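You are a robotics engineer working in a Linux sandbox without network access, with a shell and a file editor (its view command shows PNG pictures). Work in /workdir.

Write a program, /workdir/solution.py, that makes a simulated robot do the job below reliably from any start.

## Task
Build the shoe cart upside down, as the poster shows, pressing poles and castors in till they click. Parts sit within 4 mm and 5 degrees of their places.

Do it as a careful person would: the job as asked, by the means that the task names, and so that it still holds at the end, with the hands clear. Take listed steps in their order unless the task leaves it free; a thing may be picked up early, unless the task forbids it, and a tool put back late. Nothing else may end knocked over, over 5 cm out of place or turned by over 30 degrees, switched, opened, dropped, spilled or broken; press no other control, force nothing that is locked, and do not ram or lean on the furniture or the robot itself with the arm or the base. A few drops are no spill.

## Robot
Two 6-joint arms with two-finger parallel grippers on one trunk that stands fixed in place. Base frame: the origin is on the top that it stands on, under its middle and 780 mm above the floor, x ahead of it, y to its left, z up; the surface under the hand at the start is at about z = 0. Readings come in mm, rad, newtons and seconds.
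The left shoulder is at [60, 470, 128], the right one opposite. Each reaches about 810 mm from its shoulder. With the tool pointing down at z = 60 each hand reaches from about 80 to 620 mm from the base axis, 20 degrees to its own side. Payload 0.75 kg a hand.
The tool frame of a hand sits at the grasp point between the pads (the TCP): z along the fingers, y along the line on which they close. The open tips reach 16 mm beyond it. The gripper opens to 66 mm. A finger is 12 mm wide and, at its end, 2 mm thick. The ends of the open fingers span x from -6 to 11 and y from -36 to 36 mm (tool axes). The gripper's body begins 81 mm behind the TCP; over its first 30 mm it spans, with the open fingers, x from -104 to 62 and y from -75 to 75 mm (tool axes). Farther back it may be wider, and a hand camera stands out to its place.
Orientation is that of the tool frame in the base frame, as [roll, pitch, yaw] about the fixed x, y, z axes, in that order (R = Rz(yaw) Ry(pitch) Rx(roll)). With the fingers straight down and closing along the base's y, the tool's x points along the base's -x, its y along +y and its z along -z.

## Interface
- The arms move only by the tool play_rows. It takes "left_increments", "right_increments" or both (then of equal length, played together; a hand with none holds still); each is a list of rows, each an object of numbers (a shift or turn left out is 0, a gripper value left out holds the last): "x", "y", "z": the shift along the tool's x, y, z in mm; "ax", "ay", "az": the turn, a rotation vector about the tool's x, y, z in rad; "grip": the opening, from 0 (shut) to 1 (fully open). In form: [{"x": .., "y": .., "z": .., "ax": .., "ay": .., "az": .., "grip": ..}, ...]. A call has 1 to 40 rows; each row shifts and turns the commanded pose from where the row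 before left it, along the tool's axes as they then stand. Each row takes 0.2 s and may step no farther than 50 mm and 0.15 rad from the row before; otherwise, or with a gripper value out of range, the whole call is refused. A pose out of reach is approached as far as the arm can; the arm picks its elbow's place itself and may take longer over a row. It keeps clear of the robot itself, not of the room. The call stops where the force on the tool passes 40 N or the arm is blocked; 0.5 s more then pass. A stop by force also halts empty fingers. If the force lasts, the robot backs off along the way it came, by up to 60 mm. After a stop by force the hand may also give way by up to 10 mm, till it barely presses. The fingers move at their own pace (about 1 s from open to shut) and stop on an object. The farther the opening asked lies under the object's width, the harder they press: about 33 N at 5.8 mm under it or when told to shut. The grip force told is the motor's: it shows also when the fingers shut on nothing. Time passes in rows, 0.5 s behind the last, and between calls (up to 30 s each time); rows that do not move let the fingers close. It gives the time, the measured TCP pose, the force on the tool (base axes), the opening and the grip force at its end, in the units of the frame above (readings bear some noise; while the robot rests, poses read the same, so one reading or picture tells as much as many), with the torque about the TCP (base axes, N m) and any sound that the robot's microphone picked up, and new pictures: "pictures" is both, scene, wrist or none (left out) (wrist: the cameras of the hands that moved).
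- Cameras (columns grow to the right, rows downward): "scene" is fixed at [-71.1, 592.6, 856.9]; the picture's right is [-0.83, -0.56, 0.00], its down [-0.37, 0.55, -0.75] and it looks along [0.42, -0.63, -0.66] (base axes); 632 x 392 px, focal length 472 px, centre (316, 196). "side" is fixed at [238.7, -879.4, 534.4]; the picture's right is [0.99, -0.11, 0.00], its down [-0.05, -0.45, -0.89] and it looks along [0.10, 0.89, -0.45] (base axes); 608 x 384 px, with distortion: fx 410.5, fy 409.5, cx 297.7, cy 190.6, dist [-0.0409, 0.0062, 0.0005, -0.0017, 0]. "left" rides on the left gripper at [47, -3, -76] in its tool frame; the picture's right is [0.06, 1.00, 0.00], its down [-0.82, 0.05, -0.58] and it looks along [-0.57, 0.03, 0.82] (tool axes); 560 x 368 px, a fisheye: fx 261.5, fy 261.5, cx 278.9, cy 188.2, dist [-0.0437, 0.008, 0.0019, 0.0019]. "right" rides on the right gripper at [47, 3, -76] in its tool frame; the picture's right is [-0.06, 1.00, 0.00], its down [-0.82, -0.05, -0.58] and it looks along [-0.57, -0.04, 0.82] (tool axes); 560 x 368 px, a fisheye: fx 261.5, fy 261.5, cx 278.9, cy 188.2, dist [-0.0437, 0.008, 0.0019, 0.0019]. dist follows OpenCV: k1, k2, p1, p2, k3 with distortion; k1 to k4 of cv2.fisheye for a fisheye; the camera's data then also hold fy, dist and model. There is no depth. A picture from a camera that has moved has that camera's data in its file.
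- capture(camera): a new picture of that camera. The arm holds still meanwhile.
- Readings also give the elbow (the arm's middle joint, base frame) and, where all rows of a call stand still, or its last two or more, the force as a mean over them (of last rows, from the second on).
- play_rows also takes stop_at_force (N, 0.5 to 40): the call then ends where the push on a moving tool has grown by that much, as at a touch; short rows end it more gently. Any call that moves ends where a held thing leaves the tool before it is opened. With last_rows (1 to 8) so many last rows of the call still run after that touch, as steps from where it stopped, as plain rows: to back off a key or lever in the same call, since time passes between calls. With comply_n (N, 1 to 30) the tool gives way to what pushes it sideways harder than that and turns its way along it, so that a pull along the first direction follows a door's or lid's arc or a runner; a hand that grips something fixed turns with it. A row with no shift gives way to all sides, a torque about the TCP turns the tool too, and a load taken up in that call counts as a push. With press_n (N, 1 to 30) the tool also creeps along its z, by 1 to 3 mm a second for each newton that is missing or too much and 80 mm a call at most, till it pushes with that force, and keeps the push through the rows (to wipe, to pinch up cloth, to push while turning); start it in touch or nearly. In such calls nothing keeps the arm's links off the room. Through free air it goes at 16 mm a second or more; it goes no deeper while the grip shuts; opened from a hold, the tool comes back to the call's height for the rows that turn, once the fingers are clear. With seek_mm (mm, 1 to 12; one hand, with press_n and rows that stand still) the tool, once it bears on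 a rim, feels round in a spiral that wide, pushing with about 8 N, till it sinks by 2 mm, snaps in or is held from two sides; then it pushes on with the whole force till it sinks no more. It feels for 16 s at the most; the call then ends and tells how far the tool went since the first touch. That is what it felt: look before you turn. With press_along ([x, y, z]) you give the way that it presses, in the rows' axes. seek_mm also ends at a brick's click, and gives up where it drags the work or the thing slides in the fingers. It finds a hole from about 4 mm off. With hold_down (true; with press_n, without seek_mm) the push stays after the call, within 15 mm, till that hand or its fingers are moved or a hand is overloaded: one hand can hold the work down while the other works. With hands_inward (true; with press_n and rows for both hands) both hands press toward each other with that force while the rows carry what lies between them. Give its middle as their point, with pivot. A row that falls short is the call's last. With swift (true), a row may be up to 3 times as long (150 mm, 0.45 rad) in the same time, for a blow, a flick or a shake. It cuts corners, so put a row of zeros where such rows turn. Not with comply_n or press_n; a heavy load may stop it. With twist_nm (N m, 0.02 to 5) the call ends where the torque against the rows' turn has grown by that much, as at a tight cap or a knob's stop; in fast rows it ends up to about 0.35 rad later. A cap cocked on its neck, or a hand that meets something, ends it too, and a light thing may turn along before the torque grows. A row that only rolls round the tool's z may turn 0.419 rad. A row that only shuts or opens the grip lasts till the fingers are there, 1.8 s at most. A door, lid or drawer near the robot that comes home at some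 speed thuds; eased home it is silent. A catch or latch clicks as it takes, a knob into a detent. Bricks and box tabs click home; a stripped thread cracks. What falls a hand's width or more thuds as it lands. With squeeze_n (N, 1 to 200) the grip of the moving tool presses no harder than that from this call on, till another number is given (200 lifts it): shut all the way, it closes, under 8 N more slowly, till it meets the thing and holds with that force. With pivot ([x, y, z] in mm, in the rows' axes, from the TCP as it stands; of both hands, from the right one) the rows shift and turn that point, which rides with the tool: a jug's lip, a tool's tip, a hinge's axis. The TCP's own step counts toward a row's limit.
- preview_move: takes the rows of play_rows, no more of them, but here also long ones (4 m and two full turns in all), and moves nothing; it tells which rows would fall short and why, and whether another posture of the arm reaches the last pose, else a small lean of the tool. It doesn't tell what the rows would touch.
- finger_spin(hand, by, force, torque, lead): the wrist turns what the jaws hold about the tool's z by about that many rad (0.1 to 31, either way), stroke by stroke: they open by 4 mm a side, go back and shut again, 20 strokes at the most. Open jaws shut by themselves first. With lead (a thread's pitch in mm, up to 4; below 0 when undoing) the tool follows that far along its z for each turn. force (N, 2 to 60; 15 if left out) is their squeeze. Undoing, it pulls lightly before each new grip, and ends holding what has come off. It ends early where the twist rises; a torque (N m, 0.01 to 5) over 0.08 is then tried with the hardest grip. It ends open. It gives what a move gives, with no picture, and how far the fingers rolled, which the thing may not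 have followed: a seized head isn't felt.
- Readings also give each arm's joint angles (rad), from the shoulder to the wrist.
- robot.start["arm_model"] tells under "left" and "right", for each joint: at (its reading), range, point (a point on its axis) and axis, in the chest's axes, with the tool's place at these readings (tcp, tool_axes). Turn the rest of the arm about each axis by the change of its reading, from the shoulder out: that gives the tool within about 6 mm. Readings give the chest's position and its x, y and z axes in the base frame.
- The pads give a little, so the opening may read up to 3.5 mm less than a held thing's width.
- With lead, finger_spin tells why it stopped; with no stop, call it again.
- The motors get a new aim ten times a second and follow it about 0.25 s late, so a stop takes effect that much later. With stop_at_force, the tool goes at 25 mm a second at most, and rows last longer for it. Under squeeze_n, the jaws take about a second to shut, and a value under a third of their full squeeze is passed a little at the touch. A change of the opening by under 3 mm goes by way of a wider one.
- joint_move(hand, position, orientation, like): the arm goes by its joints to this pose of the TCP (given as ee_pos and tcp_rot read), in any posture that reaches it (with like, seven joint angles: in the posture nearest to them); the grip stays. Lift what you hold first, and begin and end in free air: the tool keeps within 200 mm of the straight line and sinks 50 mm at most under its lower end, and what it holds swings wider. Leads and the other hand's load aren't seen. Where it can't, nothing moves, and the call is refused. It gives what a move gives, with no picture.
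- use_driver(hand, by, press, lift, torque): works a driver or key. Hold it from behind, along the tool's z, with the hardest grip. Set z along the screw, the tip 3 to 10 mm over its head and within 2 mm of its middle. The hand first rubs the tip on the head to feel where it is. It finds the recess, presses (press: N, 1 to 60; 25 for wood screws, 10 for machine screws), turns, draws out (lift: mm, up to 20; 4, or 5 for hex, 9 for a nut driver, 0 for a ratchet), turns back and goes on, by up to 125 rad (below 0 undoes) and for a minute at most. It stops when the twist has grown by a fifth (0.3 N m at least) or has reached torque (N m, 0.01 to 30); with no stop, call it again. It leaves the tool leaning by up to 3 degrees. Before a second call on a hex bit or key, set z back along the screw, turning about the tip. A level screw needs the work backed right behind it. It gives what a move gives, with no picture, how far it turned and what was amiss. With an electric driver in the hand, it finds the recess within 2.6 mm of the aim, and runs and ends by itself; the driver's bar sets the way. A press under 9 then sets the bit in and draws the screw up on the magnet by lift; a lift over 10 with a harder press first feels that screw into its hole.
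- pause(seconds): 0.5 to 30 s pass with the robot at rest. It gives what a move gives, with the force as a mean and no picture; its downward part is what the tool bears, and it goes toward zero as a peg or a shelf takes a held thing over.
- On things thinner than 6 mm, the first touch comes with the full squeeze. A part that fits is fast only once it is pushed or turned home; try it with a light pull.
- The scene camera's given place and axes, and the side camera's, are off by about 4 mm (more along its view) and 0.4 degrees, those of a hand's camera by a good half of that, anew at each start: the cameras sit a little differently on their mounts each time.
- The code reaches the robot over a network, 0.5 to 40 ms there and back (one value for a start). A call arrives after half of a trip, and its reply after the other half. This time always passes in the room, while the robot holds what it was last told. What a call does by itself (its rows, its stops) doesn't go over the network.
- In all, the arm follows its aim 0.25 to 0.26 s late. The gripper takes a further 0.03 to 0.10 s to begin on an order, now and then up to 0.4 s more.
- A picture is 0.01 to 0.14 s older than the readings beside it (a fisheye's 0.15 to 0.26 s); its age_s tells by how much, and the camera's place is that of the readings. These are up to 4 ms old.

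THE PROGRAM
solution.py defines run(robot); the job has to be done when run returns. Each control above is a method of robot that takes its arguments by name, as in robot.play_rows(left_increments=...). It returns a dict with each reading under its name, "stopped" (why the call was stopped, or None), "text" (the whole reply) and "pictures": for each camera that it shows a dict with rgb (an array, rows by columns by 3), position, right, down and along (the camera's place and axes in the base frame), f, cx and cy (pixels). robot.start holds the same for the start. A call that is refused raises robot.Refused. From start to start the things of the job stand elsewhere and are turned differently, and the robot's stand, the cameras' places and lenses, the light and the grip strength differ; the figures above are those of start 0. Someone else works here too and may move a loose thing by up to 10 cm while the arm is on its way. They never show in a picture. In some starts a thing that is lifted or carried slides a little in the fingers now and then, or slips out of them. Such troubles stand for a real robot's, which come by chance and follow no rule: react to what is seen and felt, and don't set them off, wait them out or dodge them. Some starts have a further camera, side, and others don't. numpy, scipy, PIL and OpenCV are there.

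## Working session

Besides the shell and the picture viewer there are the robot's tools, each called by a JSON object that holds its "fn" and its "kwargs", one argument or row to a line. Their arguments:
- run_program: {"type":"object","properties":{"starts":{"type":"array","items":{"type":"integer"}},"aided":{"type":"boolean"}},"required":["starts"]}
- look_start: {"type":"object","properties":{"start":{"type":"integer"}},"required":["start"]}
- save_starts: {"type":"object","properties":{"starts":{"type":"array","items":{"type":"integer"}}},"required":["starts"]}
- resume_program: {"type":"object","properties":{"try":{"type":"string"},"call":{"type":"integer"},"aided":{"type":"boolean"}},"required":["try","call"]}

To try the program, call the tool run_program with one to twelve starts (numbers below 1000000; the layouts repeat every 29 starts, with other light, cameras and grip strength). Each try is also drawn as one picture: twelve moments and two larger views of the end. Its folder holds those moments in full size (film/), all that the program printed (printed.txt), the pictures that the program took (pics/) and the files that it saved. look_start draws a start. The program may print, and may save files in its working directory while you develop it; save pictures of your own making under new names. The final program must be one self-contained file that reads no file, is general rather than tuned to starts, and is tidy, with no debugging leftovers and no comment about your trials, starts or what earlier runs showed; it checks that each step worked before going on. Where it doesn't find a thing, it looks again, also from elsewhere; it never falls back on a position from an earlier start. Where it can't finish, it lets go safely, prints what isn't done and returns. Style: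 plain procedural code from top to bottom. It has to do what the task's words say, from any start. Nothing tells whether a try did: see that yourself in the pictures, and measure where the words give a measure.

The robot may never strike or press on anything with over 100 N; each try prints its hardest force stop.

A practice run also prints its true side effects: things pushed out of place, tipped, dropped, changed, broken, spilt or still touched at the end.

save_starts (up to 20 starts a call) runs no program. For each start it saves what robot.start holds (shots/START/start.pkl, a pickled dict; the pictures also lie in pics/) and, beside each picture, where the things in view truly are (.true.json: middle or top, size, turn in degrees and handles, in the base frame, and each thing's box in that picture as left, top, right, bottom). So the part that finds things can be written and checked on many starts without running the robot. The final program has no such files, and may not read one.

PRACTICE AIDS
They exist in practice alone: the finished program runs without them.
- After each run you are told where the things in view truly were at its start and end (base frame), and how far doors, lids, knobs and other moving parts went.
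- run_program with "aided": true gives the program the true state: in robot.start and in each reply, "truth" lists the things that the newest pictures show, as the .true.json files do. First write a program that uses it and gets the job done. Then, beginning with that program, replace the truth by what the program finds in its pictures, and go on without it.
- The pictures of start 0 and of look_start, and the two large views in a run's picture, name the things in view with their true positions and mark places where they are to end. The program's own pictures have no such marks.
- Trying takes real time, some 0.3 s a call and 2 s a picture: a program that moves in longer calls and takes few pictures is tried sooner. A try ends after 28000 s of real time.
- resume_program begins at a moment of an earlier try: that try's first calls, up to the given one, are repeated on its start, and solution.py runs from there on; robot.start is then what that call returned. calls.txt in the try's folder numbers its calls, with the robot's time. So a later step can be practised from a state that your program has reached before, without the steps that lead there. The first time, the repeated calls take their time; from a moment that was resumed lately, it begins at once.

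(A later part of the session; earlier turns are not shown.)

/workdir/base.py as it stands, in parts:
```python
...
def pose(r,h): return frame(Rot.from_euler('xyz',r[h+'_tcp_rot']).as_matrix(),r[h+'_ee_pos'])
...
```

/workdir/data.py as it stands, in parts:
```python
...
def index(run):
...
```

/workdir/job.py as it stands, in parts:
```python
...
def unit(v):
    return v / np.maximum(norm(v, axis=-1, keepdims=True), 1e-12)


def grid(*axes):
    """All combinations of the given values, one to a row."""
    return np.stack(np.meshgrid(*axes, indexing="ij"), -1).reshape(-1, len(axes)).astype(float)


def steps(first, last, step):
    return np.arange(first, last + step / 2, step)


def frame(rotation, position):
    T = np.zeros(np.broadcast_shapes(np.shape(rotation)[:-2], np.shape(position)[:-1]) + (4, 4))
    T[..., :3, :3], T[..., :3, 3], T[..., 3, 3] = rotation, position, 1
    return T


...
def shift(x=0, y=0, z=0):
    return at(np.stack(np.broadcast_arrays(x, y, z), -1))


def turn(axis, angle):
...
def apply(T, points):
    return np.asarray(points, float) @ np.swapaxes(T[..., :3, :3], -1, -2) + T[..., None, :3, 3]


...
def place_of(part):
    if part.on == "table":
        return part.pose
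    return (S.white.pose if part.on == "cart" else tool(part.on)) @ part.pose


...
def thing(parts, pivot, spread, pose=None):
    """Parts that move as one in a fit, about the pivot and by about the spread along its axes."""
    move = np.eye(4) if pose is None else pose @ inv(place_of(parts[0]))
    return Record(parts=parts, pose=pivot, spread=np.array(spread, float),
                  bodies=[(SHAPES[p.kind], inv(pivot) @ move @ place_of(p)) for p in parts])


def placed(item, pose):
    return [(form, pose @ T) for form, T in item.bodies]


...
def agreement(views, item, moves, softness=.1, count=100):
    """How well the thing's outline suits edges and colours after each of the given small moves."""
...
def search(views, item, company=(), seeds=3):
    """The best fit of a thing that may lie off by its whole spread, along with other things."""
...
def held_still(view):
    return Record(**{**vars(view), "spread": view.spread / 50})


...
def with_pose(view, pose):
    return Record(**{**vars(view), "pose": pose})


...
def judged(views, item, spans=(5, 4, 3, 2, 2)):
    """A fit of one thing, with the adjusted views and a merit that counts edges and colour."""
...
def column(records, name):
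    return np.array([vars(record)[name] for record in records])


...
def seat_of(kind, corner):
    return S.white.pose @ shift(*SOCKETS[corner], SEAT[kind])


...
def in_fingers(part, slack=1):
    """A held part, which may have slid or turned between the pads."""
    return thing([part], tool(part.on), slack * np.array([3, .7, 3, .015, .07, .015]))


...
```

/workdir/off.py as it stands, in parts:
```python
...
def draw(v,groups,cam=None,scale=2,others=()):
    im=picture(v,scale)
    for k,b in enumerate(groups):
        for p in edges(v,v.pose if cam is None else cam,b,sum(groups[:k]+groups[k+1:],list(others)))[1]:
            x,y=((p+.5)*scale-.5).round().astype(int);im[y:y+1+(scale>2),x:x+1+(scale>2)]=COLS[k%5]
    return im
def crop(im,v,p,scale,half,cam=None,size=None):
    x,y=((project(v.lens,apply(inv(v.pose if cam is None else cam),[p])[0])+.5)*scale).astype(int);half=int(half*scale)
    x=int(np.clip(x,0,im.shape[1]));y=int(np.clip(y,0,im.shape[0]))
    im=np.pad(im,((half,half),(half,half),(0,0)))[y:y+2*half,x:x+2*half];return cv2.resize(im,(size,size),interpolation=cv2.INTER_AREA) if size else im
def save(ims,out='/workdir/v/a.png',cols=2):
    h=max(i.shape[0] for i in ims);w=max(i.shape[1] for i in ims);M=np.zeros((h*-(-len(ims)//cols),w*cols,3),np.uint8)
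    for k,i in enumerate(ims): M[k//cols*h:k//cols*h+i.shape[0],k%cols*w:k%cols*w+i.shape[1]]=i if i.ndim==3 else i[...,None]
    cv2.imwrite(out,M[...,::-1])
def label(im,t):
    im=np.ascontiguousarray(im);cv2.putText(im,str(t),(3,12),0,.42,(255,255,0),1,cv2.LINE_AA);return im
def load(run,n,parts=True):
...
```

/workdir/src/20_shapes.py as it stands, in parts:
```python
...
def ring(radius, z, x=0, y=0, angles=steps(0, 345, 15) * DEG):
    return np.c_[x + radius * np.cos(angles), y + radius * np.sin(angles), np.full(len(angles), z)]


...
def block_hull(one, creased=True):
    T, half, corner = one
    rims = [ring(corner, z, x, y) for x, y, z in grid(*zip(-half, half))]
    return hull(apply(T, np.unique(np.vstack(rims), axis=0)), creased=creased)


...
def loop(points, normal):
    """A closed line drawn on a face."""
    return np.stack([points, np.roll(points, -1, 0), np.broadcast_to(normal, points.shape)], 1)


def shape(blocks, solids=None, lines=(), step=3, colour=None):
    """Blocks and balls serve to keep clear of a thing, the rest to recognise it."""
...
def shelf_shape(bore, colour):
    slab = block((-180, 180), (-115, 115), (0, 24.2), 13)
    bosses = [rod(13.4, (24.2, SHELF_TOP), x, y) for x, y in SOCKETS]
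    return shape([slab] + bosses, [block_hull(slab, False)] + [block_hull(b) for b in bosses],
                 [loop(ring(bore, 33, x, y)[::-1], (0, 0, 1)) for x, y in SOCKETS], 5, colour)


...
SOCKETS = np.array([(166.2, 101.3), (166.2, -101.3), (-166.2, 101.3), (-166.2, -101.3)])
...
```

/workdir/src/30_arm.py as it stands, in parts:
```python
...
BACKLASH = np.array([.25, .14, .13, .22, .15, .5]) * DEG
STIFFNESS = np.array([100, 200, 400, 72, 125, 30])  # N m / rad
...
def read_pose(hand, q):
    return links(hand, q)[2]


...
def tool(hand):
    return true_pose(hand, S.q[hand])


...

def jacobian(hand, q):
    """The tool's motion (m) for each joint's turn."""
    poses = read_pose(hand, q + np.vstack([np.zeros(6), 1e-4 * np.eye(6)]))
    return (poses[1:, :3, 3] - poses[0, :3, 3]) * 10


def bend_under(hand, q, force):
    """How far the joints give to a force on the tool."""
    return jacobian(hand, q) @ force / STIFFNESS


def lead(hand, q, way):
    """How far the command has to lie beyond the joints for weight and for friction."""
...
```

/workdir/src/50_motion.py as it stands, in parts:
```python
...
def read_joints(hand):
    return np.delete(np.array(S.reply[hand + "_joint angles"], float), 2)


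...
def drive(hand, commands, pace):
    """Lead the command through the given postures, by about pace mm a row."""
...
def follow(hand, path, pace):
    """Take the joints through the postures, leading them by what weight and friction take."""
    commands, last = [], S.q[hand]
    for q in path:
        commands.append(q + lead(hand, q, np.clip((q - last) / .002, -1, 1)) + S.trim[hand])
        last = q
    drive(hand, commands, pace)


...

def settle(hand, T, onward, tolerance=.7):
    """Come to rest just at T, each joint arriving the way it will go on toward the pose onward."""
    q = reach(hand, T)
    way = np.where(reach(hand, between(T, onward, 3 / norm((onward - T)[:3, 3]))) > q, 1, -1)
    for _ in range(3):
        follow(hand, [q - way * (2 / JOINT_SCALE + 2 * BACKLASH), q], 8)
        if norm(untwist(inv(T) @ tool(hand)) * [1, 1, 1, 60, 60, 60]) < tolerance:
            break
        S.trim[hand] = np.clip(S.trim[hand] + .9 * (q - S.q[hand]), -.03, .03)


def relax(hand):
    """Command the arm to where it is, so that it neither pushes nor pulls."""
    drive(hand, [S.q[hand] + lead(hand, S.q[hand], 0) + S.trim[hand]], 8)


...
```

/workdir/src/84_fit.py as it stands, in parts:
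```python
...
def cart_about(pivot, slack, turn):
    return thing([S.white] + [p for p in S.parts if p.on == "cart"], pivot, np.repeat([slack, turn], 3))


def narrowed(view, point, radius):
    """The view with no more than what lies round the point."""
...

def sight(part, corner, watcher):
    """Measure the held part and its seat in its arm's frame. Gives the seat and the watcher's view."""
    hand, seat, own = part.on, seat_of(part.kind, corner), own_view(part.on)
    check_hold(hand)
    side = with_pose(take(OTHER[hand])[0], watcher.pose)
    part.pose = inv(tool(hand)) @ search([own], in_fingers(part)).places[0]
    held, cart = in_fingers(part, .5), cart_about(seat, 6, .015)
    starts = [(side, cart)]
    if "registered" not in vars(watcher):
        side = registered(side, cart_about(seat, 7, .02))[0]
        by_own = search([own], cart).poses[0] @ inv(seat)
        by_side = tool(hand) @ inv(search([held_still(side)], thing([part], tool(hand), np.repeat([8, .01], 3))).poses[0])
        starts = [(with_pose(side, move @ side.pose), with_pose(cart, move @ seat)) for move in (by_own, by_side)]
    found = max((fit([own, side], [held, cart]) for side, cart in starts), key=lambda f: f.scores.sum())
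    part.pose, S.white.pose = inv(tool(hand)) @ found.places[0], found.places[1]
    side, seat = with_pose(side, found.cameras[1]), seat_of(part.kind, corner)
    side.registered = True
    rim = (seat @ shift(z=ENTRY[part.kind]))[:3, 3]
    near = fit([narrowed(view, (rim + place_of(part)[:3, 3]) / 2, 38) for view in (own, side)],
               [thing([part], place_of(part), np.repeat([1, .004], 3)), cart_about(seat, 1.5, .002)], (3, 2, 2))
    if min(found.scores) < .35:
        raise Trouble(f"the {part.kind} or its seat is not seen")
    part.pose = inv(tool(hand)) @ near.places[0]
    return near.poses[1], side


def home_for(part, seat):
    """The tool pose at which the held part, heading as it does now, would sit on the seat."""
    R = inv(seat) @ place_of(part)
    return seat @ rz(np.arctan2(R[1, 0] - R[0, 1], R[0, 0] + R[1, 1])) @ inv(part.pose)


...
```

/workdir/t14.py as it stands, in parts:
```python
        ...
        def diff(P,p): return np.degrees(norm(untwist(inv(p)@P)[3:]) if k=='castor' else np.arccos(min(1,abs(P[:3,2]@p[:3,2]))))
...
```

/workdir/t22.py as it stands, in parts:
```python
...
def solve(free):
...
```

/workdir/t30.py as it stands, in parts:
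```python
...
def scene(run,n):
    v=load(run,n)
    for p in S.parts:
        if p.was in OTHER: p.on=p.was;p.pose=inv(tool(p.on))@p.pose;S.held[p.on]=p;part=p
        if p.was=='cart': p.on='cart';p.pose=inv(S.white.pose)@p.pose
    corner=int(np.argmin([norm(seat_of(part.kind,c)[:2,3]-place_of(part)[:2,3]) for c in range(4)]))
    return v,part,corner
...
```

```bash
cd /workdir; python3 - <<'E'
import re
s=open('src/20_shapes.py').read()
print(s.count('bosses'))
E
cat runs/019_start0/solution.py | head -50; for s in 17 6 12 4; do echo == $s; grep -E "sight|insert|press|HEARD" runs/024_start$s/out.txt | cut -c1-110 | head -24; done
```

```text
3
import sys;sys.path.insert(0,'/workdir')
from dev import *
def run(robot):
    dev_begin(robot,500);restore('011_start0/state.pkl');h=S.h='left'
    B=S.at['blue'];th=12;gap=28
    T=B@frame(Rx(D(th))@DOWN,(0,-106.5,20.5-gap/2*np.sin(D(th))))@frame(p=(-3.4,0,-17))
    follow(h,[near(h,up(T,80))]);grip(h,gap);straight(h,up(T,25));straight(h,T,6);straight(h,up(T,-1),6);log(th,err(h,T))
    grip(h,0);keep(snap(h));log(S.r['left_finger_gap'],S.r['left_grasp_force'],err(h,T));G=inv(B)@hand(h)
    def tilted(a,y): return frame(Rx(-D(a)),(385,y,0))@frame(p=(0,-115,0))
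    for a0 in range(0,90,15):
        ok=follow(h,[near(h,tilted(a,385-110*(a/90)**2)@G) for a in np.arange(a0+1,a0+15.1,1)],8);call('pause',seconds=.5)
        a=a0+15;log(a,err(h,tilted(a,385-110*(a/90)**2)@G),S.r['left_finger_gap'],S.r['left_mean force'],S.r['left_wrist_torque'],np.degrees(S.q[h]));tell('blue')
        if not ok: return
    B=tilted(90,275);T=B@G;straight(h,up(T,-2),4);keep(snap(h));grip(h,28);straight(h,back(T,15),5);straight(h,back(T,60));tell('blue');checkpoint()
    T=frame(DOWN,(385-3,275+12,230-25))
    grip(h,60);follow(h,[near(h,up(back(B@G,60),80)),near(h,up(T,80))]);straight(h,T,8);log(err(h,T));keep(snap(h));grip(h,0);log(S.r['left_finger_gap'],err(h,T));keep(snap(h));tell('blue')
    T=up(T,60);straight(h,T,6);tell('blue');p=np.array([370,330,270])
    follow(h,[near(h,frame(DOWN,p))],15)
    for a in range(15,91,15):
        follow(h,[near(h,frame(Rx(D(-a))@DOWN,p))],10);call('pause',seconds=.5);log(a,err(h,frame(Rx(D(-a))@DOWN,p)),S.r['left_finger_gap'],S.r['left_mean force'],S.r['left_wrist_torque']);tell('blue')
    keep(snap(h));call('pause',seconds=20);tell('blue')
    for f in (22,15,10):
        play(h,[dict(grip=0.)]*5,squeeze_n=f);call('pause',seconds=3);log(f,S.r['left_finger_gap'],S.r['left_grasp_force']);tell('blue')
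== 17
[89 262s] > insert pole right 0
[98 297s]  < sight v30 off [-4.6  8.6 29.4] tilt [-0.2 -1.2] local [-0.  -0.3  0.3] sc [0.62, 0.64] [0.59, 0.5
[106 328s]  < sight v32 off [ 7.3  0.2 -0.9] tilt [-0.8 -0.5] local [-0.1 -0.   0. ] sc [0.64, 0.63] [0.64, 0.
[114 356s]  < sight v34 off [ 0.1  1.  -0.2] tilt [ 0.5 -0.9] local [-0.  -0.  -0.1] sc [0.59, 0.6] [0.51, 0.4
[122 381s]  < sight v36 off [-0.1  1.1  0.1] tilt [-0.3 -0.3] local [ 0.  -0.1 -0.1] sc [0.6, 0.6] [0.53, 0.46
[130 408s]  < sight v38 off [ 1.1 -3.7  4.6] tilt [-0.2  1. ] local [-0.1  0.  -0.1] sc [0.6, 0.63] [0.49, 0.5
[142 446s]   HEARD ['heard: snap']
[143 448s]  < press height -8.12 [-0.5  0.8] F [-2.8 -4.5 -1.9]
[145 451s] < insert
[168 494s] > insert pole right 2
[176 525s]  < sight v45 off [-1.2 23.3 25.1] tilt [0.3 0. ] local [-0.   0.1 -0. ] sc [0.62, 0.45] [0.65, 0.35
[184 553s]  < sight v47 off [ 1.8 -1.  -2.9] tilt [-0.3  0.6] local [-0.   0.1 -0.1] sc [0.59, 0.54] [0.63, 0.
[192 571s]  < sight v49 off [ 4.2 -1.2  2. ] tilt [-0.2  0.4] local [-0.  -0.  -0.1] sc [0.51, 0.53] [0.46, 0.
[200 592s]  < sight v51 off [0.2 1.8 2.8] tilt [ 0.5 -1. ] local [ 0.1 -0.2  0. ] sc [0.38, 0.49] [0.35, 0.36]
[208 618s]  < sight v53 off [ 0.7 -4.   4.8] tilt [-0.5  1.3] local [-0.1  0.2 -0.2] sc [0.54, 0.55] [0.44, 0.
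[226 668s]  < press height 1.24 [-2.3  2.8] F [-0.1 -0.3  0.3]
[231 679s]  < sight v55 off [-5.7  1.6  6.5] tilt [ 1.1 -1.2] local [-0.1 -0.   0.2] sc [0.53, 0.47] [0.43, 0.
[239 707s]  < sight v57 off [ 3.  -1.8  3. ] tilt [-0.4  0.7] local [-0.  -0.1  0. ] sc [0.45, 0.54] [0.38, 0.
[247 737s]  ! sight the pole or its seat is not seen
[247 737s] ! insert the pole or its seat is not seen
    return insert(part, corner)
  File "/workdir/job.py", line 1724, in insert
    seat, watcher = sight(part, corner, watcher)
  File "/workdir/job.py", line 1660, in sight
== 6
[84 234s] > insert pole right 0
[92 263s]  < sight v29 off [ 1.4  4.7 27.3] tilt [-1.1 -0.7] local [ 0.1  0.1 -0.1] sc [0.69, 0.6] [0.65, 0.53
[98 278s]  < sight v31 off [ 3.7 -4.5  8.4] tilt [-1.7  1.2] local [ 0.1 -0.1 -0. ] sc [0.66, 0.55] [0.61, 0.4
[106 302s]  < sight v33 off [-3.8  5.1  2.6] tilt [ 2.5 -2.6] local [0.  0.1 0. ] sc [0.63, 0.54] [0.57, 0.41]
[114 324s]  < sight v35 off [-5.4 -2.   7.7] tilt [2.4 0.7] local [-0.  -0.   0.1] sc [0.63, 0.55] [0.55, 0.42
[122 353s]  < sight v37 off [ 0.9 -2.4  4.5] tilt [0.8 0.6] local [0.1 0.  0. ] sc [0.63, 0.53] [0.6, 0.4] sd 
[130 384s]  < press height 30.27 [2.3 2.1] F [ 0.9  2.7 -1.9]
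[135 391s]  < sight v39 off [ 5.  -3.   2.7] tilt [-2.4  1.1] local [0.1 0.6 0.1] sc [0.63, 0.53] [0.57, 0.42]
[143 417s]  < sight v41 off [ 0.1 -0.5 -0.2] tilt [ 0.5 -0. ] local [0.1 0.2 0.1] sc [0.63, 0.57] [0.56, 0.45]
[149 435s]  < press height 22.9 [1.8 0.7] F [-0.9 -3.1 -2.2]
[154 444s]  < sight v43 off [ 1.1  0.4 13.2] tilt [-0.5 -0.5] local [ 0.1  0.2 -0.1] sc [0.64, 0.6] [0.49, 0.5
[162 466s]  < sight v45 off [-1.2  0.   6.3] tilt [ 0.3 -0.1] local [ 0.1  0.3 -0.1] sc [0.65, 0.61] [0.55, 0.
[170 484s]  < sight v47 off [-0.   0.3  6. ] tilt [ 0.3 -0.2] local [ 0.2  0.2 -0.2] sc [0.67, 0.6] [0.57, 0.5
[180 499s]   HEARD ['heard: snap']
[181 500s]  < press height -3.62 [ 0.7 -3.1] F [-1.2 -1.6  0.3]
[183 502s] < insert
[205 554s] > insert pole right 2
[214 581s]  < sight v54 off [-4.4  5.7 40.7] tilt [-0.2  1.2] local [ 0. -0. -0.] sc [0.65, 0.56] [0.61, 0.63]
[220 594s]  < sight v56 off [-0.5 -2.2  1.9] tilt [-0.6 -0.1] local [0.2 0.1 0.1] sc [0.41, 0.49] [0.36, 0.42]
[228 624s]  < sight v58 off [ 3.8 -1.7  3.2] tilt [0.7 0.7] local [-0.  -0.1  0. ] sc [0.56, 0.62] [0.54, 0.52
[236 649s]  < sight v60 off [-0.  -0.1  5. ] tilt [-0.5 -0.5] local [0.1 0.  0.1] sc [0.42, 0.59] [0.41, 0.47]
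[246 670s]   HEARD ['heard: snap']
[247 672s]  < press height 1.51 [ 0.5 -0.5] F [-2.8 -1.6 -1.6]
[249 675s] < insert
== 12
[89 252s] > insert pole right 0
[97 284s]  < sight v30 off [ 0.9  2.2 33.1] tilt [-0.5 -0.6] local [ 0.  -0.1 -0. ] sc [0.67, 0.65] [0.59, 0.6
[105 313s]  < sight v32 off [ 4.8 -0.6  8.5] tilt [-0.4 -0.5] local [ 0. -0. -0.] sc [0.64, 0.64] [0.64, 0.58]
[113 344s]  < sight v34 off [-0.1 -0.3  1.2] tilt [ 0.2 -0.3] local [-0.  0.  0.] sc [0.64, 0.64] [0.47, 0.58]
[117 359s]  < press height 27.8 [ 2.1 -1.2] F [ 0.7  0.7 -0.7]
[122 368s]  < sight v36 off [ 2.5 -1.3  9.4] tilt [-0.8 -0.5] local [-0. -0.  0.] sc [0.63, 0.61] [0.38, 0.59]
[130 397s]  < sight v38 off [ 1.3 -1.6  1.7] tilt [ 0.2 -0. ] local [ 0.  -0.1  0. ] sc [0.64, 0.61] [0.46, 0.
[138 424s]  < sight v40 off [ 1.2 -2.   7.2] tilt [-0.3  0.5] local [-0.  -0.1 -0. ] sc [0.64, 0.62] [0.55, 0.
[146 452s]  < sight v42 off [-1.1 -2.   5.4] tilt [ 0.1 -0.2] local [-0.  -0.1  0. ] sc [0.66, 0.64] [0.59, 0.
[154 475s]  < sight v44 off [ 2.9 -1.8  4.6] tilt [-0.1  0.5] local [-0. -0. -0.] sc [0.66, 0.62] [0.61, 0.57]
[164 502s]   HEARD ['heard: snap']
[165 508s]  < press height 2.57 [0.5 1. ] F [ 4.1  5.1 -2.9]
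[167 513s] < insert
[183 552s] > insert pole right 2
[191 583s]  < sight v50 off [15.4 -2.8 36.6] tilt [-6.1  5.8] local [-0.2  0.4 -0.3] sc [0.73, 0.55] [0.64, 0.
[199 611s]  < sight v52 off [18.3 -2.  31.1] tilt [-6.4  1.7] local [-0.3  0.5 -0.5] sc [0.49, 0.52] [0.49, 0.
[207 634s]  ! sight the pole or its seat is not seen
[207 634s] ! insert the pole or its seat is not seen
    return insert(part, corner)
  File "/workdir/job.py", line 1724, in insert
    seat, watcher = sight(part, corner, watcher)
  File "/workdir/job.py", line 1660, in sight
== 4
[131 377s] > insert pole left 0
[140 409s]  < sight v41 off [ 5.3  1.6 29. ] tilt [-0.8 -0.3] local [-0.  0.  0.] sc [0.64, 0.61] [0.58, 0.0] 
[148 440s]  < sight v43 off [ 3.3 -4.9  4.2] tilt [-1.8  1.8] local [0. 0. 0.] sc [0.5, 0.38] [0.46, 0.0] sd [
[156 466s]  < sight v45 off [ 1.7 -5.3  6.3] tilt [-2.   3.8] local [0. 0. 0.] sc [0.56, 0.5] [0.61, 0.0] sd [
[164 488s]  < sight v47 off [ 2.6 -6.7  4.4] tilt [-1.3  3.5] local [-0.  0.  0.] sc [0.54, 0.48] [0.53, 0.0] 
[172 512s]  < sight v49 off [ 3.  -7.6  6. ] tilt [-2.4  3.7] local [ 0.  0. -0.] sc [0.54, 0.53] [0.51, 0.0] 
[180 549s]  < press height 31.8 [ 2.2 -1.9] F [-1.3 -0.5  1.2]
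[185 557s]  < sight v51 off [ 3.8 -5.2  6.9] tilt [-2.1  1.9] local [ 0.  0. -0.] sc [0.55, 0.51] [0.53, 0.0] 
[193 576s]  < sight v53 off [ 4.7 -3.2  4.9] tilt [-1.7  0.4] local [0. 0. 0.] sc [0.58, 0.52] [0.54, 0.0] sd 
[201 606s]  < sight v55 off [  7.3 -11.3   8.6] tilt [-3.   5.4] local [-0. -0.  0.] sc [0.56, 0.55] [0.48, 0.
[209 636s]  < sight v57 off [ 5.5 -2.3 10.2] tilt [-3.2  1.8] local [0. 0. 0.] sc [0.56, 0.55] [0.39, 0.0] sd 
[217 669s]  < sight v59 off [2.  5.8 7. ] tilt [-1.  -1.9] local [ 0.  0. -0.] sc [0.62, 0.57] [0.52, 0.0] sd 
[225 706s]  < press height 31.73 [ 0.9 -3.9] F [ 2.8 -0.1 10. ]
[230 719s]  < sight v61 off [-3.1  7.9  2. ] tilt [ 0.3 -3.9] local [ 0. -0. -0.] sc [0.63, 0.52] [0.51, 0.0] 
[238 752s]  < sight v63 off [-10.4  10.4  -1.6] tilt [ 4.4 -5.1] local [0. 0. 0.] sc [0.63, 0.52] [0.47, 0.0] 
[246 778s]  < sight v65 off [-6.1  2.7  3.4] tilt [ 2.1 -1.8] local [-0. -0.  0.] sc [0.56, 0.54] [0.41, 0.0] 
[254 800s]  < sight v67 off [ 0.4 -1.1  2.7] tilt [-0.1  0.2] local [ 0. -0. -0.] sc [0.57, 0.56] [0.44, 0.0] 
[261 821s]  < sight v69 off [ 0.6 -0.8  4. ] tilt [-0.2 -0.2] local [ 0. -0.  0.] sc [0.57, 0.55] [0.43, 0.0] 
[273 854s]  < press height -0.21 [ 4.  -2.3] F [-0.2  0.2  0. ]
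[278 865s]  < sight v71 off [-3.  -1.3 14.8] tilt [1.6 1.9] local [ 0. -0.  0.] sc [0.47, 0.53] [0.4, 0.0] sd 
[286 898s]  < sight v73 off [-1.1 -1.5  3.5] tilt [-0.1  0.1] local [0. 0. 0.] sc [0.52, 0.56] [0.4, 0.0] sd [
[294 926s]  < sight v75 off [0.8 2.4 4. ] tilt [ 0.4 -0.2] local [ 0.  0. -0.] sc [0.52, 0.56] [0.35, 0.0] sd 
[302 953s]  < sight v77 off [ 0.6 -3.6  2. ] tilt [-0.3  0.3] local [0. 0. 0.] sc [0.5, 0.57] [0.38, 0.0] sd [
[310 980s]  < sight v79 off [-2.5  0.9  3.3] tilt [ 0.5 -0.2] local [ 0. -0.  0.] sc [0.51, 0.57] [0.34, 0.0] 
```

```bash
cd /workdir; cat solution.py; cat t33.py; python3 t33.py; head -40 runs/026_start6/out.txt | cut -c1-200
```

```text
import sys;sys.path.insert(0,'/workdir')
from hooks import *
def run(robot):
    start(700)
    def go():
        job.begin(robot);R=[];rnd=np.random.default_rng(1);h='right';S.errors[h]=0*ERROR_SPREAD
        def still(n): job.call('play_rows',right_increments=[{}]*n)
        POST=[[0.84,0.95,0.67,1.71,0.44,1.41],[0.37,0.66,1.12,1.28,1.14,1.42],[0.99,0.96,0.64,-1.02,0.52,-2.08],[.9,.1,1.7,.3,.9,.2]]
        for q0 in POST:
            q=np.array(q0)*[0,1,1,1,1,1]+[.8,-.12,.05,0,0,0];T0=true_pose(h,q)
            S.trim[h]=np.zeros(6);follow(h,[q],40)
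            for variant in 'ABC'*2:
                T=at(rnd.normal(size=3)*3)@T0@twist(np.r_[0,0,0,rnd.normal(size=3)*.01]);q=reach(h,T)
                way=np.where(reach(h,raised(T,-3))>q,1,-1);E=[]
                for k in range(4):
                    if variant=='A': follow(h,[q-way*(2/JOINT_SCALE+2*BACKLASH),q],8)
                    else:
                        back=q-way*((2 if variant=='B' else 4)/JOINT_SCALE+BACKLASH)
                        c=[back+lead(h,back,-way)+S.trim[h]]*2+[x+lead(h,q,way)+S.trim[h] for x in np.linspace(back,q,5)[1:]]
                        drive(h,c,20)
                    E.append(S.q[h]-q);S.trim[h]=np.clip(S.trim[h]+.9*(q-S.q[h]),-.03,.03) if k<3 else S.trim[h]
                still(2);E.append(S.q[h]-q)
                for d in (4,8,12):
                    q=reach(h,raised(T,-d));drive(h,[q+lead(h,q,way)+S.trim[h]],4);E.append(S.q[h]-q)
                R.append((q,variant,way,np.array(E),S.trim[h].copy()));pickle.dump(R,open('R.pkl','wb'))
    guarded(go)
from off import *
import sys
R=pickle.load(open(sys.argv[1]+'/R.pkl','rb'));S.errors={'right':0*ERROR_SPREAD}
def lat(q,e):
    T=true_pose('right',q);P=inv(T)@raised(T,-140);return ((true_pose('right',q+e)@P)-(T@P))[:3,3]
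for v in sorted({r[1] for r in R}):
    L=np.array([[lat(q,e) for e in E] for q,var,way,E,tr in R if var==v])
    print(v,'lateral rms',np.sqrt((L[...,:2]**2).sum(2).mean(0)).round(1),'z rms',np.sqrt((L[...,2]**2).mean(0)).round(1))
    print('   joint rms mrad by pass');print((1000*np.sqrt(np.mean([E**2 for q,var,way,E,tr in R if var==v],0))).round(1).T)
for q,var,way,E,tr in R[6:9]: print(var,way,(tr*1000).round());print((E*1000*way).round(1).T)
[199 363s] endTraceback (most recent call last):
  File "/workdir/t33.py", line 3, in <module>
    R=pickle.load(open(sys.argv[1]+'/R.pkl','rb'));S.errors={'right':0*ERROR_SPREAD}
                       ~~~~~~~~^^^
IndexError: list index out of range
```

```bash
cd /workdir; python3 t33.py runs/026_start6; python3 - <<'E'
import pickle,numpy as np
np.set_printoptions(suppress=True,linewidth=220,precision=1)
R=pickle.load(open('/workdir/runs/026_start6/R.pkl','rb'))
for q,v,way,E,tr in R:
    if v=='C': print(q.round(2),way,(tr*1000).round()); print('   ',' | '.join(' '.join('%5.1f'%x for x in e) for e in (E[:4]*1000*way).T))
E
```

```text
A lateral rms [3.6 1.9 1.6 1.8 1.7 1.6 1.7 2. ] z rms [2.9 0.9 2.1 2.  2.  3.3 3.7 2.4]
   joint rms mrad by pass
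[[ 6.6  2.8  2.3  2.   2.   2.2  2.2  2.8]
 [ 6.8  3.1  2.5  4.4  4.5  5.1  5.4  5. ]
 [ 7.2  5.1  5.4  9.5  9.4 10.7 10.  11.3]
 [ 7.1  5.4 10.6 10.4 10.3 14.3 13.2 13.7]
 [ 7.2  2.9  3.1  1.9  1.9  5.1  5.5  6.5]
 [13.7  4.9  8.9  8.5  8.5 17.9 17.  16.1]]
B lateral rms [3.2 1.3 1.3 1.9 1.9 2.  2.4 2.5] z rms [1.7 2.  0.9 1.  0.8 2.9 2.2 3. ]
   joint rms mrad by pass
[[ 5.3  2.3  1.5  2.   2.   2.3  2.3  2.4]
 [ 3.5  3.3  2.2  2.8  3.3  3.   3.3  3.8]
 [ 6.8  4.3  3.9  7.3  7.3 11.3  8.8  9.7]
 [11.   7.6 10.2  8.8  8.9 10.6  9.9 11.5]
 [ 4.1  2.5  2.4  2.   2.4  3.9  4.3  5.2]
 [14.8  9.   9.6  5.7  5.7 12.6  9.6  9.7]]
C lateral rms [2.7 2.2 2.1 1.6 1.5 1.6 1.6 1.8] z rms [2.4 1.4 2.1 0.6 0.7 2.9 3.9 4.8]
   joint rms mrad by pass
[[ 3.8  3.3  1.9  1.6  1.6  1.8  1.6  1.6]
 [ 6.6  5.8  3.   3.   3.3  3.2  1.9  2.5]
 [ 8.4 10.8  6.2  5.7  5.7  8.7 11.1 11.7]
 [ 8.3  7.7  5.6  6.7  8.  14.4 14.3 14.3]
 [ 3.6  4.2  2.7  2.2  2.6  3.3  3.3  4.1]
 [ 8.3  8.6  4.7  5.3  5.7 16.  18.1 19.2]]
A [-1  1  1  1 -1 -1] [ 1. -1. -8. -7.  6.  9.]
[[  0.5   0.5   0.5   0.5   0.5   0.5   0.5   0.5]
 [  3.2  -0.8  -1.8  -1.8  -1.8  -3.9  -4.4  -4. ]
 [  2.6   4.6   2.1   2.1   2.1  -1.   -3.4  -6.5]
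 [  6.9   6.9  -6.1  -6.1  -4.8  -6.   -8.3  -8.6]
 [  2.8   2.8   0.8   0.8   0.8  -2.7  -6.2  -5.9]
 [  0.6   4.6   4.6   4.6   4.6  -8.  -10.5 -10.9]]
B [-1  1  1  1 -1 -1] [  1.   2. -13.  -2.   2.  23.]
[[ -0.2  -0.2  -0.2  -0.2  -0.2  -0.2  -0.2  -0.2]
 [ -3.8  -3.8   4.2   4.2   6.2   3.8   1.3  -1.4]
 [  1.3   3.7   0.3 -10.7 -10.7 -12.8  -1.   -6. ]
 [ -7.8   1.2   1.2   1.2   1.2  -4.   -0.3  -0.5]
 [ -2.6  -0.9  -0.9  -1.6  -1.6  -3.2  -0.5  -2.7]
 [ 10.7   3.7   1.7 -10.3 -10.3 -22.3 -17.8 -18.2]]
C [-1  1  1  1 -1 -1] [ 9.  1. -8. -7. -1.  8.]
[[  4.7   4.7  -0.3  -2.3  -2.3  -2.3  -2.3  -2.3]
 [  0.7   2.7  -1.4  -3.4  -3.4  -5.6   1.   -1.6]
 [  2.8 -11.2   3.3   5.3   5.3   2.6  -5.8  -1.9]
 [  8.7  -1.3  -1.3  -1.3  -1.3  -2.4  -3.8  -2.2]
 [ -1.1  -1.1  -1.1   0.9   0.9   0.6  -0.7  -1.8]
 [ -1.   -8.   -8.   -6.5  -6.5  -7.1  -8.7  -7.2]]
[0.8 0.8 0.8 1.8 0.5 1.3] [-1 -1  1  1  1 -1] [ -1.  11. -16. -14.  -0.  17.]
     -2.1  -0.1  -0.1   1.9 |  -5.4  13.6  -2.5  -2.5 |  -6.5  19.0  -1.5  -1.5 |   5.9   5.9   5.9  -3.1 |   2.0   0.2  -1.8   2.0 |   1.8   1.8   1.8   1.8
[0.8 0.9 0.7 1.8 0.5 1.4] [-1 -1  1  1  1 -1] [ -0.  15. -26. -20.  -2.  30.]
     -3.0  -3.0  -1.0  -0.0 |  16.2   2.2   2.2   2.2 |  16.1   6.1   4.1   4.1 |  15.4  15.4  -5.6  -4.3 |   6.5  -0.2  -2.2  -0.5 |  14.4  14.4   0.4   0.4
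[0.8 0.6 1.2 1.3 1.1 1.4] [-1  1  1  1 -1 -1] [ 9.  1. -8. -7. -1.  8.]
      4.7   4.7  -0.3  -2.3 |   0.7   2.7  -1.4  -3.4 |   2.8 -11.2   3.3   5.3 |   8.7  -1.3  -1.3  -1.3 |  -1.1  -1.1  -1.1   0.9 |  -1.0  -8.0  -8.0  -6.5
[0.8 0.6 1.2 1.3 1.1 1.4] [-1  1  1  1 -1 -1] [  0.   0. -14.  -8.   1.  22.]
     -3.5  -3.2  -3.2  -2.2 |   0.2   0.2   0.2   0.2 |  -3.5   3.0   3.0   0.5 |  -9.2  -3.9   8.1   1.8 |  -0.1  -0.1  -0.1  -0.1 |   4.5   4.5   4.5  -2.5
[ 0.8  0.9  0.7 -1.1  0.5 -2. ] [-1 -1  1 -1 -1  1] [ 11.   9. -12. -11.   1.   3.]
      3.9   3.9   2.7  -1.3 |  -7.2  -7.2   5.9   5.9 | -12.7 -15.7  15.7  13.3 |  -7.0  -7.0  -0.7  16.3 |  -2.0  -2.0  -2.0   4.7 |  -2.0  -2.0  -2.0   9.0
[ 0.8  0.8  0.7 -1.   0.5 -2.1] [-1 -1  1 -1 -1  1] [  9.   1.  -1. -16.   5.  12.]
      5.1   0.8   0.8   0.8 |  -1.8  -3.8  -3.7   3.3 |  -5.5 -12.5   4.0   6.0 |   5.9 -10.1  -1.8   0.2 |  -0.5 -11.5   6.2   2.5 |   3.5 -11.5  -7.0  -5.0
[0.8 0.  1.8 0.3 0.9 0.1] [-1  1  1  1 -1 -1] [ 4. -8.  4. -4. -5.  3.]
     -2.7  -2.7   2.3   2.3 |   0.2   0.1   0.1   0.1 |  -5.8   0.6   0.6   0.2 |  -2.7  -2.7   9.3   3.0 |  -5.2   0.6   0.6   0.6 | -13.0   5.0   6.0   6.0
[ 0.8 -0.   1.8  0.3  0.9  0.2] [-1  1  1  1 -1 -1] [10. -5.  2. -8. -5. 15.]
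      4.5   4.5   2.2   0.2 |   1.2  -2.8  -2.8  -0.7 |   4.1   0.1  -1.9  -1.9 |   4.8   4.8   4.8  -7.2 |   4.8  -2.2  -2.2  -2.2 |  11.7  11.7  -0.3  -5.3
```

```bash
cd /workdir; cp -r src src_bak1; python3 - <<'E'
import re
def sub(f,a,b):
    s=open('src/'+f).read(); assert s.count(a)==1,(f,a,s.count(a)); open('src/'+f,'w').write(s.replace(a,b))
sub('20_shapes.py','''    return shape([slab] + bosses, [block_hull(slab, False)] + [block_hull(b) for b in bosses],
                 [loop(ring(bore, 33, x, y)[::-1], (0, 0, 1)) for x, y in SOCKETS], 5, colour)
''','''    solids = [block_hull(b) for b in bosses]
    for solid in solids:  # a boss's top must not hide the edge of its bore, which lies just below
        solid.planes[solid.planes[:, 2] > .9, 3] += 1.5
    bores = [loop(ring(bore, 33, x, y)[::-1], (0, 0, 1)) for x, y in SOCKETS]
    return shape([slab] + bosses, [block_hull(slab, False)] + solids, bores, 5, colour)
''')
sub('50_motion.py','''    commands, last = [], S.q[hand]
    for q in path:
        commands.append(q + lead(hand, q, np.clip((q - last) / .002, -1, 1)) + S.trim[hand])
        last = q
    drive(hand, commands, pace)
''','''    way = np.vstack([S.q[hand], path])
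    signs = np.clip(np.diff(way, axis=0) / .002, -1, 1)
    drive(hand, [q + lead(hand, q, sign) + S.trim[hand] for q, sign in zip(path, signs)], pace)
    last_run = np.zeros(6)
    for q in way:
        last_run = np.where(np.abs(way[-1] - q) > .012, np.sign(way[-1] - q), last_run)
    turned = (last_run != 0) & (last_run * (way[-1] - way[0]) < .012)
    S.q[hand] = np.where(turned, read_joints(hand) - last_run * BACKLASH, S.q[hand])
''')
s=open('src/50_motion.py').read()
a=s.index('def settle(');b=s.index('def relax(')
s=s[:a]+'''def settle(hand, q, way, levers, tolerance):
    """Bring the joints just to q, each after a short run in its way. The joints stick, so those
    whose errors count, by their levers, are tried again."""
    again = np.ones(6, bool)
    for k in range(6):
        for sign, goal in ((-1, q - way * 2 / JOINT_SCALE), (1, q)):
            command = goal + lead(hand, q, sign * way) + S.trim[hand]
            drive(hand, [np.where(again, command, S.command[hand])], 8)
        shares = levers * (q - S.q[hand])[:, None]
        if norm(shares.sum(0)) < tolerance * (1 + k / 5):
            break
        again = norm(shares, axis=1) > min(tolerance, norm(shares, axis=1).max()) / 2
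        S.trim[hand] = np.clip(S.trim[hand] + .75 * again * (q - S.q[hand]), -.03, .03)


'''+s[b:]
open('src/50_motion.py','w').write(s)
sub('30_arm.py','''def jacobian(hand, q):
    """The tool's motion (m) for each joint's turn."""
    poses = read_pose(hand, q + np.vstack([np.zeros(6), 1e-4 * np.eye(6)]))
    return (poses[1:, :3, 3] - poses[0, :3, 3]) * 10
''','''def jacobian(hand, q, pose=np.eye(4)):
    """For each joint's turn, the motion of a point that has that pose in the tool's frame."""
    poses = read_pose(hand, q + np.vstack([np.zeros(6), 1e-4 * np.eye(6)])) @ pose
    return (poses[1:, :3, 3] - poses[0, :3, 3]) * 1e4
''')
sub('30_arm.py','return jacobian(hand, q) @ force / STIFFNESS','return jacobian(hand, q) @ force / STIFFNESS / 1000')
s=open('src/84_fit.py').read()
a=s.index('def sight(');b=s.index('def home_for(')
s=s[:a]+'''def places_in(view, item, point, radius, span):
    """The likeliest shifts of a thing across a view, judged round its point, each with its merit."""
    ray = unit(point - view.pose[:3, 3])
    axes = np.linalg.svd(ray[None])[2][1:]
    shifts = grid(*[steps(-span, span, 1.2)] * 2) @ axes
    merit = agreement([narrowed(view, point, radius)], item, at(shifts), 1.2) - (norm(shifts, axis=1) / 70) ** 2
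    result = []
    for _ in range(4):
        best = shifts[merit.argmax()]
        merit[norm(shifts - best, axis=1) < 4] = -np.inf
        found = judged([narrowed(view, point + best, radius)], with_pose(item, at(best) @ item.pose), (3, 2, 2))
        move = found.poses[0] @ inv(item.pose)
        result.append((apply(move, [point])[0] - point, found.merit - (norm(best) / 70) ** 2))
    return result


def offset_between(eyes, ends, rims):
    """Where an end lies from a rim, given where each eye sees the two; and how far the eyes disagree."""
    across = np.array([np.eye(3) - np.outer(ray, ray) for ray in unit(ends - eyes)])
    seen = np.einsum("nij,nj->ni", across, ends - rims)
    offset = np.linalg.solve(across.sum(0) + 1e-6 * np.eye(3), seen.sum(0))
    return offset, norm(across @ offset - seen)


def sight(part, corner, own, side):
    """Measure the held part, and its seat in the same arm's frame, in its own and a side view.

    Each view tells how end and rim lie to each other across it, which no error of its camera spoils.
    """
    hand, views = part.on, [own, held_still(side)]
    part.pose = inv(tool(hand)) @ search([own], in_fingers(part)).places[0]
    seat = seat_of(part.kind, corner)
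    end, rim = place_of(part)[:3, 3], (seat @ shift(z=ENTRY[part.kind]))[:3, 3]
    held, cart = thing([part], place_of(part), np.repeat([2, .01], 3)), cart_about(at(rim), 2, .005)
    eyes, choices = column(views, "pose")[:, :3, 3], []
    for picks in product(places_in(views[1], held, end, 60, 24), *[places_in(v, cart, rim, 32, 24) for v in views]):
        shifts = np.array([np.zeros(3)] + [move for move, _ in picks]).reshape(2, 2, 3)
        offset, doubt = offset_between(eyes, end + shifts[0], rim + shifts[1])
        choices.append((sum(merit for _, merit in picks) - (doubt / 8) ** 2, shifts, offset))
    _, shifts, offset = max(choices, key=lambda choice: choice[0])
    cart = with_pose(cart, at(end - offset))
    views = [with_pose(view, at(end - offset - rim - move) @ view.pose) for view, move in zip(views, shifts[1])]
    views[0] = own
    both = fit([own, Record(**{**vars(views[1]), "spread": side.spread / 2})], [in_fingers(part, .7)], (4, 3, 2, 2))
    fits = [fit([narrowed(view, end - offset / 2, 22 + norm(offset) / 2)], [held, cart], (3, 2, 2)) for view in views]
    ends, rims = np.array([f.poses[:, :3, 3] for f in fits]).transpose(1, 0, 2)
    offset, doubt = offset_between(column(views, "pose")[:, :3, 3], ends, rims)
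    part.pose = inv(tool(hand)) @ both.places[0]
    return Record(seat=at(place_of(part)[:3, 3] - offset - rim) @ seat, doubt=doubt, fits=fits, views=views,
                  held=held, cart=cart, score=np.mean([f.scores for f in fits], 0).min())


'''+s[b:]
open('src/84_fit.py','w').write(s)
E
cat > t34.py <<'E'
from t30 import *
def pair(s,n):
    own,part,corner=scene('024_start'+s,n);pose=part.pose
    side,_,_=scene('024_start'+s,n+1);own,part,corner=scene('024_start'+s,n)
    S.white.pose=pickle.load(open(f'runs/024_start{s}/state_44.pkl','rb'))[0]['white'].pose
    return part,corner,held_still(own),side
if __name__=='__main__':
  ims=[]
  for a in sys.argv[1:]:
    s,n=a.split(':');part,corner,own,side=pair(s,int(n));t=time.time()
    r=sight(part,corner,own,side);off=inv(r.seat)@place_of(part)
    print(a,'off',off[:3,3]-[0,0,26],'tilt',off[:2,2]*57.3,'seat',(r.seat-seat_of('pole',corner))[:3,3],'doubt %.1f'%r.doubt,np.array([f.scores for f in r.fits]).ravel(),'%.1fs'%(time.time()-t))
    for v,f in zip(r.views,r.fits):
        sc=3;p=f.poses[:,:3,3].mean(0);half=34*260/norm(p-v.pose[:3,3])
        ims.append(label(crop(draw(v,[placed(r.held,f.poses[0]),placed(r.cart,f.poses[1])],None,sc),v,p,sc,half,size=200),a))
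  save(ims,cols=8)
E
python3 t34.py 17:29 17:31 17:33 17:35 17:37 17:44 17:46 17:48 17:50 17:52 17:54 17:56 6:28 6:30 6:32 6:34 6:36 6:38 6:40 6:42
```

```text
17:29 off [-4.04  9.31 29.26] tilt [ 0.17 -0.39] seat [ 3.68 -6.8  -4.35] doubt 0.1 [0.58 0.63 0.52 0.54] 0.3s
17:31 off [ 7.99  0.6  -2.21] tilt [-0.57  0.27] seat [-0.53 -5.89 -2.24] doubt 0.5 [0.61 0.49 0.49 0.51] 0.3s
17:33 off [ 2.69 -3.85  7.54] tilt [ 0.65 -0.1 ] seat [-4.43  0.11 -7.12] doubt 0.0 [0.54 0.48 0.57 0.47] 0.3s
17:35 off [ 2.41 -3.55 11.48] tilt [-0.01  0.68] seat [-3.11 -1.24 -9.48] doubt 0.2 [0.6  0.51 0.52 0.51] 0.3s
17:37 off [ 1.8  -5.6  14.89] tilt [0.06 1.58] seat [-1.63 -1.56 -8.39] doubt 0.4 [0.56 0.52 0.52 0.54] 0.3s
17:44 off [-0.99 -1.18 32.51] tilt [ 0.61 -0.39] seat [-0.16 -1.76 -0.13] doubt 0.4 [0.66 0.61 0.62 0.57] 0.3s
17:46 off [  1.91 -24.03   7.01] tilt [-0.26 -0.22] seat [ 0.11 -1.62  2.79] doubt 0.3 [0.6  0.59 0.6  0.57] 0.3s
17:48 off [  4.51 -23.49  13.82] tilt [ 0.15 -0.86] seat [-2.12 -1.17 -2.17] doubt 0.0 [0.56 0.6  0.59 0.56] 0.3s
17:50 off [  5.36 -24.5   19.06] tilt [ 0.5  -1.21] seat [-6.47 -0.12 -4.8 ] doubt 0.1 [0.57 0.6  0.56 0.55] 0.3s
17:52 off [  0.98 -25.75  19.09] tilt [0.04 0.07] seat [-4.12 -1.4  -4.46] doubt 0.0 [0.6  0.62 0.61 0.56] 0.3s
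17:54 off [ -4.83 -25.08  27.04] tilt [ 0.96 -1.65] seat [ -0.12   1.05 -10.03] doubt 0.2 [0.55 0.58 0.53 0.58] 0.3s
17:56 off [  3.76 -23.89  22.38] tilt [-0.09 -0.39] seat [-3.4  -1.58 -9.25] doubt 0.5 [0.55 0.53 0.57 0.56] 0.3s
6:28 off [ 2.52  2.28 25.85] tilt [-0.29  0.16] seat [ 2.12 -1.48  1.69] doubt 0.1 [0.64 0.57 0.52 0.6 ] 0.3s
6:30 off [ 5.51 -9.33  5.47] tilt [-0.82  2.4 ] seat [0.96 1.98 3.59] doubt 0.4 [0.57 0.5  0.55 0.49] 0.3s
6:32 off [-0.01 -2.16  2.2 ] tilt [ 3.36 -1.5 ] seat [-3.09  4.45 -1.26] doubt 0.7 [0.37 0.53 0.49 0.56] 0.3s
6:34 off [-2.96 -9.64  4.53] tilt [3.26 1.78] seat [-2.66  5.59  5.73] doubt 0.1 [0.47 0.5  0.52 0.53] 0.3s
6:36 off [ 2.87 -7.32  1.48] tilt [1.64 1.68] seat [-3.45  2.75  6.58] doubt 0.2 [0.53 0.5  0.59 0.52] 0.3s
6:38 off [ 6.1  -6.47  6.38] tilt [-1.64  2.02] seat [-2.1   3.85  3.44] doubt 0.4 [0.6  0.51 0.62 0.48] 0.3s
6:40 off [ 1.27 -3.34  2.78] tilt [1.21 0.79] seat [-2.82  4.44  3.69] doubt 0.1 [0.47 0.49 0.59 0.53] 0.3s
6:42 off [ 1.06 -0.62 22.05] tilt [0.19 0.23] seat [-0.56  3.94 -4.47] doubt 0.4 [0.61 0.54 0.54 0.6 ] 0.3s
```

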